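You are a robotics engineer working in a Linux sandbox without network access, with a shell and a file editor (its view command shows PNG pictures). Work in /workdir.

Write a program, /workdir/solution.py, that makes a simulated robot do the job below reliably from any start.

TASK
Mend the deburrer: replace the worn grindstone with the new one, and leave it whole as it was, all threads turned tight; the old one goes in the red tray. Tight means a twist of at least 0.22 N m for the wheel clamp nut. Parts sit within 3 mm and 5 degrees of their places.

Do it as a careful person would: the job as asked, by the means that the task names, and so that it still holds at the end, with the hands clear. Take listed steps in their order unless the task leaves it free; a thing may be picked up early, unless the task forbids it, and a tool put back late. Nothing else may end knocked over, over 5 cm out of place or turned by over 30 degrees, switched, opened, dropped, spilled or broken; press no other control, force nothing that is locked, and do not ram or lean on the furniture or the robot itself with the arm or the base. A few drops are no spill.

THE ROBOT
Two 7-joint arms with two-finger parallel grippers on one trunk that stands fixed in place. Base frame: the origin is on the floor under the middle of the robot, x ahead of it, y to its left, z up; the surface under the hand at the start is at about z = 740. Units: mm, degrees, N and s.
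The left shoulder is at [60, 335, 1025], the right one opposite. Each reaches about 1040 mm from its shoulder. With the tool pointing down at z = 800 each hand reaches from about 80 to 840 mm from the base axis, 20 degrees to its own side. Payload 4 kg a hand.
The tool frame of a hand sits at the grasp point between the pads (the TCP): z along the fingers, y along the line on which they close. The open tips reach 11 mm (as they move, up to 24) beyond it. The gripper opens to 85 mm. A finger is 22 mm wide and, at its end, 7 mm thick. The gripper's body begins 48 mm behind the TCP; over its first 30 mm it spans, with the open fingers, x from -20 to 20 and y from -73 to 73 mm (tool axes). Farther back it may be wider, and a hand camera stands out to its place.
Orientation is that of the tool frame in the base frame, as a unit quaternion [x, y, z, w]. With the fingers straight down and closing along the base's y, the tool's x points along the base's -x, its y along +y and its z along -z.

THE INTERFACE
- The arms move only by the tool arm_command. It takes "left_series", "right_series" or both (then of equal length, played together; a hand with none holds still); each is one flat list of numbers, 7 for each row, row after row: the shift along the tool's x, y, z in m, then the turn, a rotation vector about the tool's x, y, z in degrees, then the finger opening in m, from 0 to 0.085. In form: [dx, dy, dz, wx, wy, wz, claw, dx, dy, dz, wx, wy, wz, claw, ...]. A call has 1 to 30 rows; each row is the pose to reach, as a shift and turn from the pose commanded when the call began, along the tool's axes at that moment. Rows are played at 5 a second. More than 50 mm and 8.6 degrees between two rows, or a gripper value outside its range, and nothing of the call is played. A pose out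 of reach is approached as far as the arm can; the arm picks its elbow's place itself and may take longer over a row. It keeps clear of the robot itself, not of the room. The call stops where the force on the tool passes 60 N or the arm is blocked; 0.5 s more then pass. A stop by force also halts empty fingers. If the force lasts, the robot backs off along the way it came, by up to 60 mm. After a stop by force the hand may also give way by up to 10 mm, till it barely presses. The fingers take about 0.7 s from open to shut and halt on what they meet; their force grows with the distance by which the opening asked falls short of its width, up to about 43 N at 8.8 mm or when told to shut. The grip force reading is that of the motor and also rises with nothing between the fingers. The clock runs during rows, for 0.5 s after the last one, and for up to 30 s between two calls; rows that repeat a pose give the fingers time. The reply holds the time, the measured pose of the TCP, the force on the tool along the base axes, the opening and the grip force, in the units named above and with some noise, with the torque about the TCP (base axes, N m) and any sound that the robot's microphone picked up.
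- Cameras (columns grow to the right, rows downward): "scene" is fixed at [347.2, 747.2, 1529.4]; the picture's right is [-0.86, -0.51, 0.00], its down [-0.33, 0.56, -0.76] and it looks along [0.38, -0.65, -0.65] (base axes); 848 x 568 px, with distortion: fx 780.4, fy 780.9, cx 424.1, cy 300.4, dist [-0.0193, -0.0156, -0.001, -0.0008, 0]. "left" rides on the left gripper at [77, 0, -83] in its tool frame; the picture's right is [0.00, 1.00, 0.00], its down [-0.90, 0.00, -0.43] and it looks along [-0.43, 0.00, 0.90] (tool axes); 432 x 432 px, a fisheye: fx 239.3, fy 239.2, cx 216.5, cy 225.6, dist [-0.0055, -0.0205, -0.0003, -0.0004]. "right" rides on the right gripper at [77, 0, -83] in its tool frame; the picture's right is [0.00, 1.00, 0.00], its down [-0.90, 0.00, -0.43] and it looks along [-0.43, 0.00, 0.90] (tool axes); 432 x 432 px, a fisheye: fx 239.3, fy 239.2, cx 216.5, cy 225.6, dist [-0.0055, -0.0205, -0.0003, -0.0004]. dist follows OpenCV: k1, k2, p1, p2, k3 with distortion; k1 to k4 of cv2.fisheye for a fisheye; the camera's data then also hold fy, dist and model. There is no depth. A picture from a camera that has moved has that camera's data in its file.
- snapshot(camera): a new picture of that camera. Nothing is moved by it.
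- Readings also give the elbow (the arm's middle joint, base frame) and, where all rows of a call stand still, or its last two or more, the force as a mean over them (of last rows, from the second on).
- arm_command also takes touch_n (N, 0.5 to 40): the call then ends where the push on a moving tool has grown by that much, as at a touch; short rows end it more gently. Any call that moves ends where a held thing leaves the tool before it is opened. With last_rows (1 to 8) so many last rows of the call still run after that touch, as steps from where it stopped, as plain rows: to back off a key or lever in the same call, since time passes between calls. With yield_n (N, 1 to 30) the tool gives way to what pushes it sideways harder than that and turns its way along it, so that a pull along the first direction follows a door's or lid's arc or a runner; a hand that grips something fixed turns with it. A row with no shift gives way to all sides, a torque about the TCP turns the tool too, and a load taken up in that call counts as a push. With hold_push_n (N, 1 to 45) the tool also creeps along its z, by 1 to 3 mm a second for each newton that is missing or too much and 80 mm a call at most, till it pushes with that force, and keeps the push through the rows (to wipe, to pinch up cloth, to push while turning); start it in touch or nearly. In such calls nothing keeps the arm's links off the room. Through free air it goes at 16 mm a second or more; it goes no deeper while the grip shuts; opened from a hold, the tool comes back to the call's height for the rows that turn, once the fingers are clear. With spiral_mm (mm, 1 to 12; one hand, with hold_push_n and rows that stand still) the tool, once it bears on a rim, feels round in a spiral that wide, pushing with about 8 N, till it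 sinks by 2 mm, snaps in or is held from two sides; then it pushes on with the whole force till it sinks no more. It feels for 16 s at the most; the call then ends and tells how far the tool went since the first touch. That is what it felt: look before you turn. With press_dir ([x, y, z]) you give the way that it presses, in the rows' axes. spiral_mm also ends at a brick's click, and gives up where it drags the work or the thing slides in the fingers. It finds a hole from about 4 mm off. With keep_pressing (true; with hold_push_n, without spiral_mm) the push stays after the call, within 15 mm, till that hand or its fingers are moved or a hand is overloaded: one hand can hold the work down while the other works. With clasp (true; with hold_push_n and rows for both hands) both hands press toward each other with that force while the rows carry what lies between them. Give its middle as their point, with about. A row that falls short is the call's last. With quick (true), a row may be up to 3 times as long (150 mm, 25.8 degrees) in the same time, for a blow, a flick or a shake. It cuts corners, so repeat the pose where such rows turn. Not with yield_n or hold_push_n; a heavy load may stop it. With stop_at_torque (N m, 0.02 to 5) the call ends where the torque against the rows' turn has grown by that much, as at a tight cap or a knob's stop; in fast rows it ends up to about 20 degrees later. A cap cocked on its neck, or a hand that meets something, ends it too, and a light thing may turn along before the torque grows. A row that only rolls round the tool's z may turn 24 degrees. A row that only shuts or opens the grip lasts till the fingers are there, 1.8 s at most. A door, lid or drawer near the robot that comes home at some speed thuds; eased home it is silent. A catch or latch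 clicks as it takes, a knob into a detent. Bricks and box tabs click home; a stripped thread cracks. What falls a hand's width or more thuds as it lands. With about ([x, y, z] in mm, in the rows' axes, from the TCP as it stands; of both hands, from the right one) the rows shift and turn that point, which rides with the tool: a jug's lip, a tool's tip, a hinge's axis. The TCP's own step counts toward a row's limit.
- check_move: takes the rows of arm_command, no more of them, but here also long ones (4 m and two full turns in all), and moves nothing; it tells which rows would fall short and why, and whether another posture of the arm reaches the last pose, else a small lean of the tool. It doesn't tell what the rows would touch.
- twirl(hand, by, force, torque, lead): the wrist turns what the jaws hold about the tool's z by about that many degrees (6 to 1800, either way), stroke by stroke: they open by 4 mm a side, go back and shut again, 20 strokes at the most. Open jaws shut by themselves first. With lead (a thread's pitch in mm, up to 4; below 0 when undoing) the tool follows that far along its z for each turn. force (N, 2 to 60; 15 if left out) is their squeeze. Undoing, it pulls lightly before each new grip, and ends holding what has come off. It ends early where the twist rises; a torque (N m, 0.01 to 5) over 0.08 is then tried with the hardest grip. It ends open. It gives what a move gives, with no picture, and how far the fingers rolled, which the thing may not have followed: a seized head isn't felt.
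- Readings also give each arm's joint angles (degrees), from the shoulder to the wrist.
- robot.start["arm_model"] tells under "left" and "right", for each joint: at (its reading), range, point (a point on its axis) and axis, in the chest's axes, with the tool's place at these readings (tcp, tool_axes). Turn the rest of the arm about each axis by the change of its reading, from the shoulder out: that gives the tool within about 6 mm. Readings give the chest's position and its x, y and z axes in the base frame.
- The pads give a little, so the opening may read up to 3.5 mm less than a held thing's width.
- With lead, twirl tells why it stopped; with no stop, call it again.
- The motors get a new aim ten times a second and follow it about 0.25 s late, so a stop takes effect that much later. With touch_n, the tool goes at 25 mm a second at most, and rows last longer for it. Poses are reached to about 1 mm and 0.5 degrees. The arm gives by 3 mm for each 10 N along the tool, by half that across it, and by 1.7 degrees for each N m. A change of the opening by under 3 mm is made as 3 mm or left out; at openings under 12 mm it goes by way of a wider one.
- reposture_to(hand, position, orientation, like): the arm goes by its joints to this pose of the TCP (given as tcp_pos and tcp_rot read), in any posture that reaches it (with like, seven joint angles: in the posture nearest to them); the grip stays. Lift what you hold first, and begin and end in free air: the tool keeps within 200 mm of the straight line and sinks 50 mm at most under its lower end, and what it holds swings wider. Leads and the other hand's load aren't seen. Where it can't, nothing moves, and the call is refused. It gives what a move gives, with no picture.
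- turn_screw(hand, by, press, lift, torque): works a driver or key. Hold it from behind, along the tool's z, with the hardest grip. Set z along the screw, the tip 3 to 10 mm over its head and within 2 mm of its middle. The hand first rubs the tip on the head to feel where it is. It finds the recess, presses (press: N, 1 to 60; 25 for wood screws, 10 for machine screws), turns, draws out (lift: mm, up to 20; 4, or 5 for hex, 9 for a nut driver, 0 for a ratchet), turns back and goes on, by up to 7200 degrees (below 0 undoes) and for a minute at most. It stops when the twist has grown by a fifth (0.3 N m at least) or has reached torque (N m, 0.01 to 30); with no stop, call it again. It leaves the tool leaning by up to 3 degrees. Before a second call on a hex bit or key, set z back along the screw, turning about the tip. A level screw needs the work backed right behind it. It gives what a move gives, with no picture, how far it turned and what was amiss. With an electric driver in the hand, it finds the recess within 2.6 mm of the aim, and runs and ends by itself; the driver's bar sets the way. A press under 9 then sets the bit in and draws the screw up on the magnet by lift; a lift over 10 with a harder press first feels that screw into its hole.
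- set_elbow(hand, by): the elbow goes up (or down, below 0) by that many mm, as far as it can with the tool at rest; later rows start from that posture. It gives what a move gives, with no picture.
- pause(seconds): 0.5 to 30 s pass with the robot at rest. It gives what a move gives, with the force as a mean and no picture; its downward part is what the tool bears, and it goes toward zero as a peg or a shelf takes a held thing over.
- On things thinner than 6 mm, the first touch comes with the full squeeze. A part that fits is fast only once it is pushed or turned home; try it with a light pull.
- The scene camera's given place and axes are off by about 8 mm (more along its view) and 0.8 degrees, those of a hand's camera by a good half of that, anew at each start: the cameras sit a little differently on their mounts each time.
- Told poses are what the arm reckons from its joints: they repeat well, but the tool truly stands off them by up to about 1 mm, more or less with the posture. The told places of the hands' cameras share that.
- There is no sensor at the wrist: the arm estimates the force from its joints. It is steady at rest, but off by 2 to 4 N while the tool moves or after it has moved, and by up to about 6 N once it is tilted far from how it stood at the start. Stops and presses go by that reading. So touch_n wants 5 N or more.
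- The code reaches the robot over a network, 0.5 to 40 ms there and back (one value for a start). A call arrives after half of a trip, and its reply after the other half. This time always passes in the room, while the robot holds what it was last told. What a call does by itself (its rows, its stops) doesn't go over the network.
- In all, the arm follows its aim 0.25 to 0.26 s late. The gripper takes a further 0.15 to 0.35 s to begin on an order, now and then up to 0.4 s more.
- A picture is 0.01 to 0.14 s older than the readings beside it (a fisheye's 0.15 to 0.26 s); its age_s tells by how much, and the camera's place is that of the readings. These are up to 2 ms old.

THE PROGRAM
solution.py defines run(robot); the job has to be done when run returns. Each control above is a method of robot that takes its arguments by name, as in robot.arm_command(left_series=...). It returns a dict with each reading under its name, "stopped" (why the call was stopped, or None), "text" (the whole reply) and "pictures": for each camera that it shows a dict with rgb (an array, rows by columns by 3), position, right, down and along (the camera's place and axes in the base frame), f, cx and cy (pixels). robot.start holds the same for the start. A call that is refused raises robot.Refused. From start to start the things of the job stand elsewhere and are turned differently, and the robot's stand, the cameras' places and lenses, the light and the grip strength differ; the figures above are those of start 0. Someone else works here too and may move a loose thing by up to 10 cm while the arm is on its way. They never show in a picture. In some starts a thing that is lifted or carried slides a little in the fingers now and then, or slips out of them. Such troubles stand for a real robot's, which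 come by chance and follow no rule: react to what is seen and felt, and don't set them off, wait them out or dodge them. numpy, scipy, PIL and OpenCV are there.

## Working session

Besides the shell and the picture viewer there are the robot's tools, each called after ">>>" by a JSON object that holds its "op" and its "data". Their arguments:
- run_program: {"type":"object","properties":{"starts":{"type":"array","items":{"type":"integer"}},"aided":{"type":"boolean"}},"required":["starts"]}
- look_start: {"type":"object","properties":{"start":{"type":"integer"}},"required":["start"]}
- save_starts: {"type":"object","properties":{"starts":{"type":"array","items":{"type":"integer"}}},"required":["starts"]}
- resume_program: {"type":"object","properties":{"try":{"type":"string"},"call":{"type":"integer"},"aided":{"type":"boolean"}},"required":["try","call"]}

Start 0 reads:
clock: 0.0
left_tcp_pos: [427.6, 168.8, 1112.0]
left_tcp_rot: [0.0, 1.0, 0.0, 0.0]
left_force: [0.0, 0.0, 0.0]
left_wrist_torque: [0.0, 0.0, 0.0]
left_width: 85.1
left_finger_force: 0.0
left_joint angles: [-2.4, 14.9, -34.9, 79.8, 8.5, 87.9, 148.1]
left_elbow: [165.1, 340.9, 1431.9]
right_tcp_pos: [439.4, -135.2, 1046.9]
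right_tcp_rot: [0.0, 1.0, 0.001, 0.0]
right_force: [0.0, 0.0, 0.0]
right_wrist_torque: [0.0, 0.0, 0.0]
right_width: 85.1
right_finger_force: 0.0
right_joint angles: [-1.3, 21.3, -40.8, 85.5, 14.0, 78.4, 139.6]
right_elbow: [209.1, -339.9, 1417.9]
chest position: [0.0, -0.1, 1024.8]
chest axes: [[1.0, -0.0002, 0.0], [0.0002, 1.0, 0.0], [0.0, 0.0, 1.0]]
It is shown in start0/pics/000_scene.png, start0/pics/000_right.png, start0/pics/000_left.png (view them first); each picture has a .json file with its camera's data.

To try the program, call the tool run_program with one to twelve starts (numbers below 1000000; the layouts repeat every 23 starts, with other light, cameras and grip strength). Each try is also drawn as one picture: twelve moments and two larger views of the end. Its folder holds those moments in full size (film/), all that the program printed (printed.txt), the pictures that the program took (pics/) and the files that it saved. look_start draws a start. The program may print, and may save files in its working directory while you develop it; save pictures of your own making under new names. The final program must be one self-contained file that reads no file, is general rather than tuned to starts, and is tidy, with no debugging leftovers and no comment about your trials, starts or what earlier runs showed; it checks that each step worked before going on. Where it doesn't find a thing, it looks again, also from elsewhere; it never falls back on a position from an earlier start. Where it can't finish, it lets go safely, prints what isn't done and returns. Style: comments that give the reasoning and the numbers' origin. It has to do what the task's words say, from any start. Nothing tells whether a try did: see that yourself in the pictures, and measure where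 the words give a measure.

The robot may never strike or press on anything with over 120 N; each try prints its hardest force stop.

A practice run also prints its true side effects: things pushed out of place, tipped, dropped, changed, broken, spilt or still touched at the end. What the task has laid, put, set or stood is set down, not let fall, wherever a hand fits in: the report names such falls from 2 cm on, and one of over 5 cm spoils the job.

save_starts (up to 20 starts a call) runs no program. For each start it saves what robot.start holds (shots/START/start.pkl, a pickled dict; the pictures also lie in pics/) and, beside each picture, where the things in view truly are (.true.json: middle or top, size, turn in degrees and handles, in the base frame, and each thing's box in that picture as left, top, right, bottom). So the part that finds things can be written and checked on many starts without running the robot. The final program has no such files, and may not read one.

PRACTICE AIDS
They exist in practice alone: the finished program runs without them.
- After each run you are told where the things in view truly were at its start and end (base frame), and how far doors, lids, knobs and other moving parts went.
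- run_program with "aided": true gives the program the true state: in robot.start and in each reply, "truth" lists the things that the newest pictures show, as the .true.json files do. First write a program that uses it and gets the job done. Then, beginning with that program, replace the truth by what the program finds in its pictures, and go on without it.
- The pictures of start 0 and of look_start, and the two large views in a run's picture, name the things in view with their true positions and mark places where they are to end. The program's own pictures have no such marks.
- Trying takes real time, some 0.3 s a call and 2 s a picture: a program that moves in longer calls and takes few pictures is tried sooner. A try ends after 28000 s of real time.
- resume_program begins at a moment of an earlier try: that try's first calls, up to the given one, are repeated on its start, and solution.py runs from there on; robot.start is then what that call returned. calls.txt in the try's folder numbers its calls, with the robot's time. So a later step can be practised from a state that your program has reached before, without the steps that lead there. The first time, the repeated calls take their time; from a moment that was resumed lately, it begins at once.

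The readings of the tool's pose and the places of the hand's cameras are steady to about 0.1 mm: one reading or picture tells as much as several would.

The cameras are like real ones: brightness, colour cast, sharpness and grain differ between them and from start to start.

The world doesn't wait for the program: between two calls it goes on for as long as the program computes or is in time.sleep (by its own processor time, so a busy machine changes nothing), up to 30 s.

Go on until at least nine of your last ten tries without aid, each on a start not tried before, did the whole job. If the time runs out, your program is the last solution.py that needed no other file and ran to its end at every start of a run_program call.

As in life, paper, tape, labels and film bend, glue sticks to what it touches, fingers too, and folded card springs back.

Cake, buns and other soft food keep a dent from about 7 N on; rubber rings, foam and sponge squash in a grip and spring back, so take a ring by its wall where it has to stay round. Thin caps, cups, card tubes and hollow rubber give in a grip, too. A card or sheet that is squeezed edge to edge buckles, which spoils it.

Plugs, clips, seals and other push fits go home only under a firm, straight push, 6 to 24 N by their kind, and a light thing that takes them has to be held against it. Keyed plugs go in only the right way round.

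```bash
cd /workdir; ls -laR . | head -60; cat start0/pics/*.json; nproc; python3 -c "import cv2, scipy, numpy; print(cv2.__version__, scipy.__version__, numpy.__version__)"
```

```text
.:
total 16
drwxr-xr-x  4 agent agent 4096 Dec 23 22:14 .
drwxr-xr-x 22 root  root  4096 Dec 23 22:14 ..
drwxr-xr-x  2 agent agent 4096 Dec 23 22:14 pics
drwxr-xr-x  3 agent agent 4096 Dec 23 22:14 start0

./pics:
total 8
drwxr-xr-x 2 agent agent 4096 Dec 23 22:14 .
drwxr-xr-x 4 agent agent 4096 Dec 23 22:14 ..

./start0:
total 12
drwxr-xr-x 3 agent agent 4096 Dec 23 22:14 .
drwxr-xr-x 4 agent agent 4096 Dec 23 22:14 ..
drwxr-xr-x 2 agent agent 4096 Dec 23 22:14 pics

./start0/pics:
total 1216
drwxr-xr-x 2 agent agent   4096 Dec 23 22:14 .
drwxr-xr-x 3 agent agent   4096 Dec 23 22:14 ..
-rw-r--r-- 1 agent agent    273 Jan  1  1970 000_left.json
-rw-r--r-- 1 agent agent 261607 Jan  1  1970 000_left.png
-rw-r--r-- 1 agent agent    269 Jan  1  1970 000_right.json
-rw-r--r-- 1 agent agent 286536 Jan  1  1970 000_right.png
-rw-r--r-- 1 agent agent    276 Jan  1  1970 000_scene.json
-rw-r--r-- 1 agent agent 674848 Jan  1  1970 000_scene.png
{"position": [351.2, 169.6, 1195.4], "right": [-0.0014, 1.0, -0.0006], "down": [0.9027, 0.0014, 0.4302], "along": [0.4302, 0.0001, -0.9027], "f": 239.3, "cx": 216.5, "cy": 225.6, "fy": 239.2, "dist": [-0.0055, -0.0205, -0.0003, -0.0004], "model": "fisheye", "age_s": 0.206}{"position": [362.2, -136.1, 1130.2], "right": [-0.0022, 1.0, 0.0009], "down": [0.9028, 0.0015, 0.43], "along": [0.43, 0.0018, -0.9028], "f": 239.3, "cx": 216.5, "cy": 225.6, "fy": 239.2, "dist": [-0.0055, -0.0205, -0.0003, -0.0004], "model": "fisheye", "age_s": 0.185}{"position": [347.2, 747.2, 1529.4], "right": [-0.8619, -0.5071, 0.0], "down": [-0.3313, 0.5632, -0.757], "along": [0.3839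, -0.6525, -0.6534], "f": 780.4, "cx": 424.1, "cy": 300.4, "fy": 780.9, "dist": [-0.0193, -0.0156, -0.001, -0.0008, 0], "model": "radial", "age_s": 0.062}2
4.12.0 1.16.1 2.3.5
```

View /workdir/start0/pics/000_scene.png

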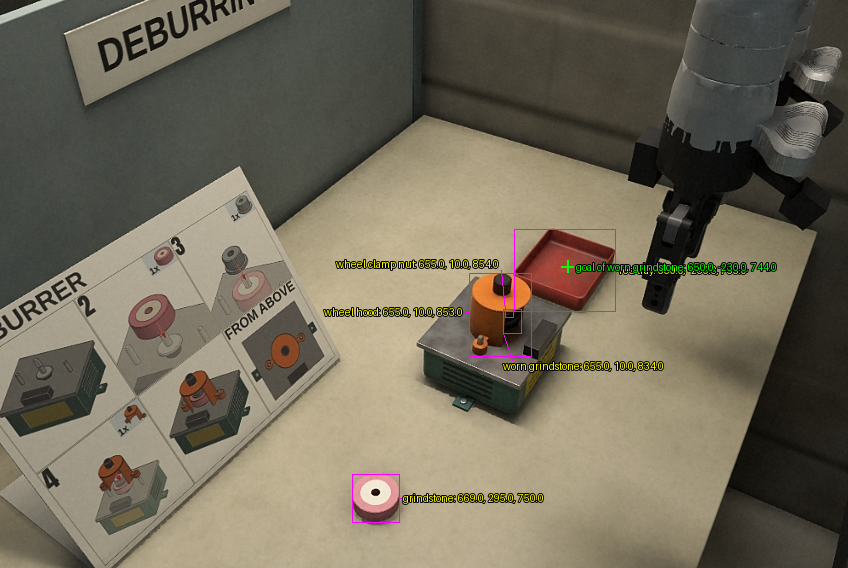

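View /workdir/start0/pics/000_right.png

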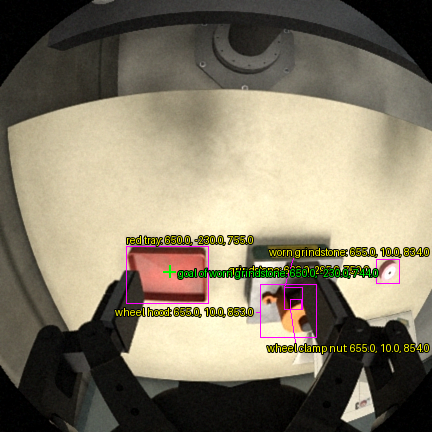

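View /workdir/start0/pics/000_left.png

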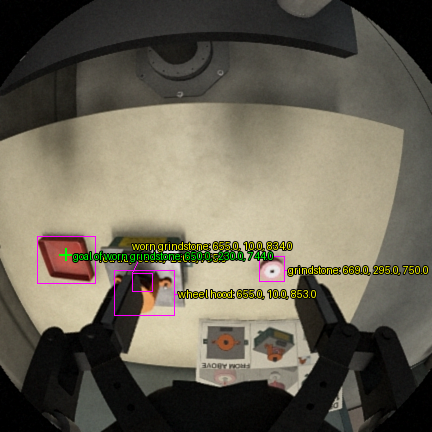

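>>> {"op": "save_starts", "data": {"starts": [0,1,2,3,4,5,6,7,8,9,10,11,12,13,14,15,16,17,18,19]}}

```text
shots/0: start.pkl, pics/000_scene.true.json, pics/000_right.true.json, pics/000_left.true.json
shots/1: start.pkl, pics/000_scene.true.json, pics/000_right.true.json, pics/000_left.true.json
shots/2: start.pkl, pics/000_scene.true.json, pics/000_right.true.json, pics/000_left.true.json
shots/3: start.pkl, pics/000_scene.true.json, pics/000_right.true.json, pics/000_left.true.json
shots/4: start.pkl, pics/000_scene.true.json, pics/000_right.true.json, pics/000_left.true.json
shots/5: start.pkl, pics/000_scene.true.json, pics/000_right.true.json, pics/000_left.true.json
shots/6: start.pkl, pics/000_scene.true.json, pics/000_right.true.json, pics/000_left.true.json
shots/7: start.pkl, pics/000_scene.true.json, pics/000_right.true.json, pics/000_left.true.json
shots/8: start.pkl, pics/000_scene.true.json, pics/000_right.true.json, pics/000_left.true.json
shots/9: start.pkl, pics/000_scene.true.json, pics/000_right.true.json, pics/000_left.true.json
shots/10: start.pkl, pics/000_scene.true.json, pics/000_right.true.json, pics/000_left.true.json
shots/11: start.pkl, pics/000_scene.true.json, pics/000_right.true.json, pics/000_left.true.json
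shots/12: start.pkl, pics/000_scene.true.json, pics/000_right.true.json, pics/000_left.true.json
shots/13: start.pkl, pics/000_scene.true.json, pics/000_right.true.json, pics/000_left.true.json
shots/14: start.pkl, pics/000_scene.true.json, pics/000_right.true.json, pics/000_left.true.json
shots/15: start.pkl, pics/000_scene.true.json, pics/000_right.true.json, pics/000_left.true.json
shots/16: start.pkl, pics/000_scene.true.json, pics/000_right.true.json, pics/000_left.true.json
shots/17: start.pkl, pics/000_scene.true.json, pics/000_right.true.json, pics/000_left.true.json
shots/18: start.pkl, pics/000_scene.true.json, pics/000_right.true.json, pics/000_left.true.json
shots/19: start.pkl, pics/000_scene.true.json, pics/000_right.true.json, pics/000_left.true.json
```

```bash
cd /workdir; ls -R shots | head -40; cat shots/0/pics/*scene*.true.json
```

```text
shots:
0
1
10
11
12
13
14
15
16
17
18
19
2
3
4
5
6
7
8
9

shots/0:
pics
start.pkl

shots/0/pics:
000_left.json
000_left.png
000_left.true.json
000_right.json
000_right.png
000_right.true.json
000_scene.json
000_scene.png
000_scene.true.json

shots/1:
pics
start.pkl
{"time_s": 0.0, "things": [{"name": "grindstone", "centre": [669.0, 295.0, 750.0], "size": [56.0, 56.0, 20.0], "yaw": 14.0, "tilt": 0, "foot_top_z": [740.0, 760.0], "box": [352, 474, 399, 522]}, {"name": "wheel hood", "centre": [655.0, 10.0, 853.0], "size": [128.0, 78.0, 87.0], "yaw": -90.0, "tilt": 0, "foot_top_z": [810.0, 897.0], "box": [469, 273, 531, 356]}, {"name": "wheel clamp nut", "centre": [655.0, 10.0, 854.0], "size": [36.0, 36.0, 20.0], "yaw": -90.0, "tilt": 0, "foot_top_z": [844.0, 864.0], "box": [505, 311, 513, 317]}, {"name": "worn grindstone", "centre": [655.0, 10.0, 834.0], "size": [56.0, 56.0, 20.0], "yaw": -90.0, "tilt": 0, "foot_top_z":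 [824.0, 844.0], "box": [503, 309, 521, 333]}, {"name": "red tray", "top": [650.0, -230.0, 744.0], "size": [134.0, 104.0], "yaw": -90.0}, {"name": "red tray", "centre": [650.0, -230.0, 755.0], "size": [150.0, 120.0, 30.0], "yaw": -90.0, "tilt": 0, "foot_top_z": [740.0, 770.0], "box": [514, 229, 615, 311]}]}
```

```bash
cd /workdir; cat > ov.py <<'E'
import json,glob,cv2,numpy as np,pickle
for s in range(20):
    d={}
    for c in ['scene','left','right']:
        for t in json.load(open(f'shots/{s}/pics/000_{c}.true.json'))['things']:
            if 'centre' in t: d[t['name']]=t
    print(s,' | '.join(f"{k} {v['centre']} {v['size']} y{v['yaw']}" for k,v in sorted(d.items())))
    p=pickle.load(open(f'shots/{s}/start.pkl','rb'))
    print('   cam',p['pictures']['scene']['position'],p['left_tcp_pos'],p['right_tcp_pos'])
print({k:(v if k!='pictures' else {c:{a:b for a,b in v[c].items() if a!='rgb'} for c in v}) for k,v in p.items()})
ims=[cv2.resize(cv2.imread(f'shots/{s}/pics/000_scene.png'),(636,426)) for s in range(20)]
for k in range(0,20,9):
    sub=ims[k:k+9]+[ims[0]*0]*9
    cv2.imwrite(f'pics/ov{k//9}.png',np.vstack([np.hstack(sub[i*3:i*3+3]) for i in range(3)]))
im=cv2.imread('shots/0/pics/000_scene.png')
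cv2.imwrite('pics/z0.png',cv2.resize(im[150:568,0:360],None,fx=3,fy=3,interpolation=cv2.INTER_CUBIC))
cv2.imwrite('pics/z1.png',cv2.resize(im[220:530,340:630],None,fx=4,fy=4,interpolation=cv2.INTER_CUBIC))
E
python3 ov.py
```

```text
0 grindstone [669.0, 295.0, 750.0] [56.0, 56.0, 20.0] y14.0 | red tray [650.0, -230.0, 755.0] [150.0, 120.0, 30.0] y-90.0 | wheel clamp nut [655.0, 10.0, 854.0] [36.0, 36.0, 20.0] y-90.0 | wheel hood [655.0, 10.0, 853.0] [128.0, 78.0, 87.0] y-90.0 | worn grindstone [655.0, 10.0, 834.0] [56.0, 56.0, 20.0] y-90.0
   cam [ 347.2  747.2 1529.4] [427.6, 168.8, 1112.0] [439.4, -135.2, 1046.9]
1 grindstone [652.0, 229.0, 750.0] [56.0, 56.0, 20.0] y-43.0 | red tray [650.0, -230.0, 755.0] [150.0, 120.0, 30.0] y-90.0 | wheel clamp nut [655.0, 10.0, 854.0] [36.0, 36.0, 20.0] y-90.0 | wheel hood [655.0, 10.0, 853.0] [128.0, 78.0, 87.0] y-90.0 | worn grindstone [655.0, 10.0, 834.0] [56.0, 56.0, 20.0] y-90.0
   cam [ 142.5  635.3 1392.5] [408.2, 211.8, 1107.0] [436.9, -143.2, 1076.0]
2 grindstone [488.0, -77.0, 750.0] [56.0, 56.0, 20.0] y170.0 | red tray [650.0, -330.0, 755.0] [150.0, 120.0, 30.0] y-90.0 | wheel clamp nut [655.0, -90.0, 854.0] [36.0, 36.0, 20.0] y-90.0 | wheel hood [655.0, -90.0, 853.0] [128.0, 78.0, 87.0] y-90.0 | worn grindstone [655.0, -90.0, 834.0] [56.0, 56.0, 20.0] y-90.0
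   cam [ 278.1  576.7 1460.4] [369.3, 70.9, 1140.5] [454.4, -295.9, 1069.9]
3 grindstone [561.0, 334.0, 750.0] [56.0, 56.0, 20.0] y-130.0 | red tray [650.0, -180.0, 755.0] [150.0, 120.0, 30.0] y-90.0 | wheel clamp nut [655.0, 60.0, 854.0] [36.0, 36.0, 20.0] y-90.0 | wheel hood [655.0, 60.0, 853.0] [128.0, 78.0, 87.0] y-90.0 | worn grindstone [655.0, 60.0, 834.0] [56.0, 56.0, 20.0] y-90.0
   cam [-217.4  937.9 1120.1] [395.5, 233.8, 1111.9] [428.2, -167.7, 1131.9]
4 grindstone [683.0, 181.0, 750.0] [56.0, 56.0, 20.0] y110.0 | red tray [650.0, -230.0, 755.0] [150.0, 120.0, 30.0] y-90.0 | wheel clamp nut [655.0, 10.0, 854.0] [36.0, 36.0, 20.0] y-90.0 | wheel hood [655.0, 10.0, 853.0] [128.0, 78.0, 87.0] y-90.0 | worn grindstone [655.0, 10.0, 834.0] [56.0, 56.0, 20.0] y-90.0
   cam [ 310.4  668.8 1382.2] [432.4, 155.7, 1122.3] [497.2, -218.8, 1058.2]
5 grindstone [591.0, 231.0, 750.0] [56.0, 56.0, 20.0] y175.0 | red tray [650.0, -280.0, 755.0] [150.0, 120.0, 30.0] y-90.0 | wheel hood [655.0, -40.0, 853.0] [128.0, 78.0, 87.0] y-90.0 | worn grindstone [655.0, -40.0, 834.0] [56.0, 56.0, 20.0] y-90.0
   cam [ 212.2  858.8 1825.4] [427.7, 168.6, 1075.4] [405.5, -216.9, 1119.1]
6 deburrer leaflet [788.0, 285.0, 873.0] [420.0, 193.0, 265.0] y-103.0 | grindstone [478.0, 274.0, 750.0] [56.0, 56.0, 20.0] y-11.0 | red tray [550.0, -230.0, 755.0] [150.0, 120.0, 30.0] y-90.0 | wheel clamp nut [555.0, 10.0, 854.0] [36.0, 36.0, 20.0] y-90.0 | wheel hood [555.0, 10.0, 853.0] [128.0, 78.0, 87.0] y-90.0 | worn grindstone [555.0, 10.0, 834.0] [56.0, 56.0, 20.0] y-90.0
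   cam [   9.  -425.4 1559.9] [475.1, 263.1, 1042.3] [501.2, -210.3, 1055.4]
7 grindstone [770.0, 213.0, 750.0] [56.0, 56.0, 20.0] y-175.0 | wheel hood [655.0, 10.0, 853.0] [128.0, 78.0, 87.0] y-90.0 | worn grindstone [655.0, 10.0, 834.0] [56.0, 56.0, 20.0] y-90.0
   cam [ 182.  1332.1 1877.8] [419.4, 188.0, 1146.3] [436.9, -143.8, 1142.0]
8 grindstone [695.0, 130.0, 750.0] [56.0, 56.0, 20.0] y-73.0 | red tray [650.0, -280.0, 755.0] [150.0, 120.0, 30.0] y-90.0 | wheel clamp nut [655.0, -40.0, 854.0] [36.0, 36.0, 20.0] y-90.0 | wheel hood [655.0, -40.0, 853.0] [128.0, 78.0, 87.0] y-90.0 | worn grindstone [655.0, -40.0, 834.0] [56.0, 56.0, 20.0] y-90.0
   cam [ -93.4 -416.9 1872.6] [439.0, 137.4, 1115.8] [466.3, -279.2, 1066.1]
9 grindstone [751.0, 137.0, 750.0] [56.0, 56.0, 20.0] y33.0 | red tray [650.0, -280.0, 755.0] [150.0, 120.0, 30.0] y-90.0 | wheel clamp nut [655.0, -40.0, 854.0] [36.0, 36.0, 20.0] y-90.0 | wheel hood [655.0, -40.0, 853.0] [128.0, 78.0, 87.0] y-90.0 | worn grindstone [655.0, -40.0, 834.0] [56.0, 56.0, 20.0] y-90.0
   cam [ 246.3  647.4 1388.9] [440.6, 134.1, 1097.1] [471.4, -270.3, 1053.9]
10 grindstone [596.0, 270.0, 750.0] [56.0, 56.0, 20.0] y-12.0 | red tray [650.0, -230.0, 755.0] [150.0, 120.0, 30.0] y-90.0 | wheel clamp nut [655.0, 10.0, 854.0] [36.0, 36.0, 20.0] y-90.0 | wheel hood [655.0, 10.0, 853.0] [128.0, 78.0, 87.0] y-90.0 | worn grindstone [655.0, 10.0, 834.0] [56.0, 56.0, 20.0] y-90.0
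   cam [ -65.7  915.1 1557.7] [404.9, 217.8, 1125.8] [442.0, -127.0, 1082.6]
11 grindstone [599.0, 287.0, 750.0] [56.0, 56.0, 20.0] y16.0 | red tray [650.0, -180.0, 755.0] [150.0, 120.0, 30.0] y-90.0 | wheel clamp nut [655.0, 60.0, 854.0] [36.0, 36.0, 20.0] y-90.0 | wheel hood [655.0, 60.0, 853.0] [128.0, 78.0, 87.0] y-90.0 | worn grindstone [655.0, 60.0, 834.0] [56.0, 56.0, 20.0] y-90.0
   cam [ 123.4  720.5 1428.8] [403.8, 219.4, 1131.1] [446.3, -110.9, 1097.9]
12 grindstone [675.0, 102.0, 750.0] [56.0, 56.0, 20.0] y32.0 | red tray [550.0, -330.0, 755.0] [150.0, 120.0, 30.0] y-90.0 | wheel clamp nut [555.0, -90.0, 854.0] [36.0, 36.0, 20.0] y-90.0 | wheel hood [555.0, -90.0, 853.0] [128.0, 78.0, 87.0] y-90.0 | worn grindstone [555.0, -90.0, 834.0] [56.0, 56.0, 20.0] y-90.0
   cam [ 247.5  601.2 1515.8] [454.7, 63.4, 1123.8] [464.3, -282.7, 1066.4]
13 deburrer leaflet [765.0, 264.0, 873.0] [420.0, 193.0, 265.0] y-78.0 | grindstone [572.0, 60.0, 750.0] [56.0, 56.0, 20.0] y154.0 | red tray [600.0, -330.0, 755.0] [150.0, 120.0, 30.0] y-90.0 | wheel clamp nut [605.0, -90.0, 854.0] [36.0, 36.0, 20.0] y-90.0 | wheel hood [605.0, -90.0, 853.0] [128.0, 78.0, 87.0] y-90.0 | worn grindstone [605.0, -90.0, 834.0] [56.0, 56.0, 20.0] y-90.0
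   cam [  79.   623.5 1439.7] [440.0, 134.1, 1109.5] [443.9, -313.1, 1051.8]
14 grindstone [586.0, 195.0, 750.0] [56.0, 56.0, 20.0] y-173.0 | red tray [550.0, -230.0, 755.0] [150.0, 120.0, 30.0] y-90.0 | wheel clamp nut [555.0, 10.0, 854.0] [36.0, 36.0, 20.0] y-90.0 | wheel hood [555.0, 10.0, 853.0] [128.0, 78.0, 87.0] y-90.0 | worn grindstone [555.0, 10.0, 834.0] [56.0, 56.0, 20.0] y-90.0
   cam [ 220.3  830.7 1375.5] [407.8, 211.8, 1147.4] [403.4, -219.8, 1142.2]
15 grindstone [678.0, 237.0, 750.0] [56.0, 56.0, 20.0] y82.0 | red tray [650.0, -180.0, 755.0] [150.0, 120.0, 30.0] y-90.0 | wheel clamp nut [655.0, 60.0, 854.0] [36.0, 36.0, 20.0] y-90.0 | wheel hood [655.0, 60.0, 853.0] [128.0, 78.0, 87.0] y-90.0 | worn grindstone [655.0, 60.0, 834.0] [56.0, 56.0, 20.0] y-90.0
   cam [ 101.3  906.7 1129.5] [412.6, 201.1, 1114.5] [430.5, -161.9, 1095.9]
16 grindstone [674.0, 83.0, 750.0] [56.0, 56.0, 20.0] y21.0 | red tray [550.0, -280.0, 755.0] [150.0, 120.0, 30.0] y-90.0 | wheel clamp nut [555.0, -40.0, 854.0] [36.0, 36.0, 20.0] y-90.0 | wheel hood [555.0, -40.0, 853.0] [128.0, 78.0, 87.0] y-90.0 | worn grindstone [555.0, -40.0, 834.0] [56.0, 56.0, 20.0] y-90.0
   cam [  56.7  758.  1231.5] [450.2, 93.2, 1042.1] [456.0, -295.4, 1046.5]
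17 grindstone [669.0, 114.0, 750.0] [56.0, 56.0, 20.0] y-2.0 | wheel clamp nut [605.0, -40.0, 854.0] [36.0, 36.0, 20.0] y-90.0 | wheel hood [605.0, -40.0, 853.0] [128.0, 78.0, 87.0] y-90.0 | worn grindstone [605.0, -40.0, 834.0] [56.0, 56.0, 20.0] y-90.0
   cam [ 244.1  606.6 1369.8] [436.9, 144.1, 1081.4] [398.9, -229.1, 1148.5]
18 grindstone [486.0, 218.0, 750.0] [56.0, 56.0, 20.0] y-90.0 | red tray [550.0, -230.0, 755.0] [150.0, 120.0, 30.0] y-90.0 | wheel clamp nut [555.0, 10.0, 854.0] [36.0, 36.0, 20.0] y-90.0 | wheel hood [555.0, 10.0, 853.0] [128.0, 78.0, 87.0] y-90.0 | worn grindstone [555.0, 10.0, 834.0] [56.0, 56.0, 20.0] y-90.0
   cam [  97.9  701.2 1372.9] [416.6, 193.1, 1081.8] [430.5, -160.7, 1127.2]
19 grindstone [700.0, 130.0, 750.0] [56.0, 56.0, 20.0] y163.0 | red tray [600.0, -280.0, 755.0] [150.0, 120.0, 30.0] y-90.0 | wheel clamp nut [605.0, -40.0, 854.0] [36.0, 36.0, 20.0] y-90.0 | wheel hood [605.0, -40.0, 853.0] [128.0, 78.0, 87.0] y-90.0 | worn grindstone [605.0, -40.0, 834.0] [56.0, 56.0, 20.0] y-90.0
   cam [ 149.  825. 1725.] [438.3, 139.3, 1137.3] [423.8, -178.3, 1073.2]
{'stopped': None, 'text': 'clock: 0.0\nleft_tcp_pos: [438.3, 139.3, 1137.3]\nleft_tcp_rot: [-0.001, 1.0, 0.0, 0.0]\nleft_force: [0.0, 0.0, 0.0]\nleft_wrist_torque: [0.0, 0.0, 0.0]\nleft_width: 85.2\nleft_finger_force: 0.0\nleft_joint angles: [8.5, 17.1, -26.4, 71.3, 7.5, 93.3, 146.5]\nleft_elbow: [180.1, 318.0, 1428.2]\nright_tcp_pos: [423.8, -178.3, 1073.2]\nright_tcp_rot: [0.0, 1.0, 0.001, 0.001]\nright_force: [0.0, 0.0, 0.0]\nright_wrist_torque: [0.0, 0.0, 0.0]\nright_width: 85.2\nright_finger_force: 0.0\nright_joint angles: [-18.8, 19.7, -57.6, 87.1, 16.7, 82.3, 140.5]\nright_elbow: [187.1, -381.9, 1423.2]\nchest position: [0.2, 0.0, 1024.6]\nchest axes: [[1.0, 0.0, 0.0],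 [0.0, 1.0, 0.0], [0.0, 0.0, 1.0]]', 'clock': 0.0, 'left_tcp_pos': [438.3, 139.3, 1137.3], 'left_tcp_rot': [-0.001, 1.0, 0.0, 0.0], 'left_force': [0.0, 0.0, 0.0], 'left_wrist_torque': [0.0, 0.0, 0.0], 'left_width': 85.2, 'left_finger_force': 0.0, 'left_joint angles': [8.5, 17.1, -26.4, 71.3, 7.5, 93.3, 146.5], 'left_elbow': [180.1, 318.0, 1428.2], 'right_tcp_pos': [423.8, -178.3, 1073.2], 'right_tcp_rot': [0.0, 1.0, 0.001, 0.001], 'right_force': [0.0, 0.0, 0.0], 'right_wrist_torque': [0.0, 0.0, 0.0], 'right_width': 85.2, 'right_finger_force': 0.0, 'right_joint angles': [-18.8, 19.7, -57.6, 87.1, 16.7, 82.3, 140.5], 'right_elbow': [187.1, -381.9, 1423.2], 'chest position': [0.2, 0.0, 1024.6], 'chest axes': [[1.0, 0.0, 0.0], [0.0, 1.0, 0.0], [0.0, 0.0, 1.0]], 'pictures': {'scene': {'position': array([ 149.,  825., 1725.]), 'right': array([-0.8559, -0.5172,  0.    ]), 'down': array([-0.3308,  0.5475, -0.7686]), 'along': array([ 0.3975, -0.6579, -0.6397]), 'f': 780.4, 'cx': 424.1, 'cy': 300.4, 'fy': 780.9, 'dist': array([-0.0193, -0.0156, -0.001 , -0.0008,  0.    ]), 'model': 'radial', 'age_s': 0.032}, 'right': {'position': array([ 346.6, -179.3, 1156.1]), 'right': array([-8.e-04,  1.e+00,  1.e-03]), 'down': array([9.030e-01, 3.000e-04, 4.297e-01]), 'along': array([ 0.4297,  0.0013, -0.903 ]), 'f': 239.3, 'cx': 216.5, 'cy': 225.6, 'fy': 239.2, 'dist': array([-0.0055, -0.0205, -0.0003, -0.0004]), 'model': 'fisheye', 'age_s': 0.17}, 'left': {'position': array([ 362.6,  139.7, 1220.6]), 'right': array([-1.8e-03,  1.0e+00, -3.0e-04]), 'down': array([0.9035, 0.0017, 0.4285]), 'along': array([ 4.285e-01,  6.000e-04, -9.035e-01]), 'f': 239.3, 'cx': 216.5, 'cy': 225.6, 'fy': 239.2, 'dist': array([-0.0055, -0.0205, -0.0003, -0.0004]), 'model': 'fisheye', 'age_s': 0.2}}, 'arm_model':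 {'left': {'at': [8.53, 17.07, -26.37, 71.27, 7.47, 93.33, 146.48], 'range': [[-175.0, 175.0], [-126.0, 126.0], [-175.0, 175.0], [2.0, 145.0], [-175.0, 175.0], [-117.0, 117.0], [-175.0, 175.0]], 'point': [[60.0, 330.0, -128.4], [60.8, 335.3, 0.0], [122.8, 332.5, 201.1], [180.4, 318.0, 403.0], [350.5, 198.1, 415.9], [438.6, 139.7, 422.0], [438.4, 139.5, 254.6]], 'axis': [[0.0, 0.0, -1.0], [0.1483, 0.9889, 0.0], [0.2903, -0.0435, 0.9559], [0.5528, 0.8231, -0.1304], [0.833, -0.5503, 0.0578], [0.5512, 0.8343, -0.0006], [-0.0006, -0.0004, -1.0]], 'slides': [False, False, False, False, False, False, False], 'tcp': [438.3, 139.4, 112.5], 'tool_axes': [[-1.0, -0.0012, 0.0006], [-0.0012, 1.0, -0.0004], [-0.0006, -0.0004, -1.0]]}, 'right': {'at': [-18.76, 19.75, -57.58, 87.08, 16.72, 82.29, 140.48], 'range': [[-175.0, 175.0], [-126.0, 126.0], [-175.0, 175.0], [2.0, 145.0], [-175.0, 175.0], [-117.0, 117.0], [-175.0, 175.0]], 'point': [[60.0, -330.0, -128.4], [58.3, -335.1, 0.0], [123.5, -364.0, 198.0], [187.1, -382.0, 397.8], [342.8, -245.6, 371.9], [423.7, -178.7, 357.9], [423.7, -178.4, 190.4]], 'axis': [[0.0, 0.0, 1.0], [0.3215, 0.9469, 0.0], [-0.3199, 0.1086, -0.9412], [-0.58, 0.7631, 0.2852], [-0.7645, -0.6308, 0.1329], [-0.6364, 0.7714, 0.0001], [-0.001, -0.0009, 1.0]], 'slides': [False, False, False, False, False, False, False], 'tcp': [423.9, -178.3, 48.4], 'tool_axes': [[-1.0, -0.0001, -0.001], [-0.0001, 1.0, 0.0009], [0.001, 0.0009, -1.0]]}}}
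```

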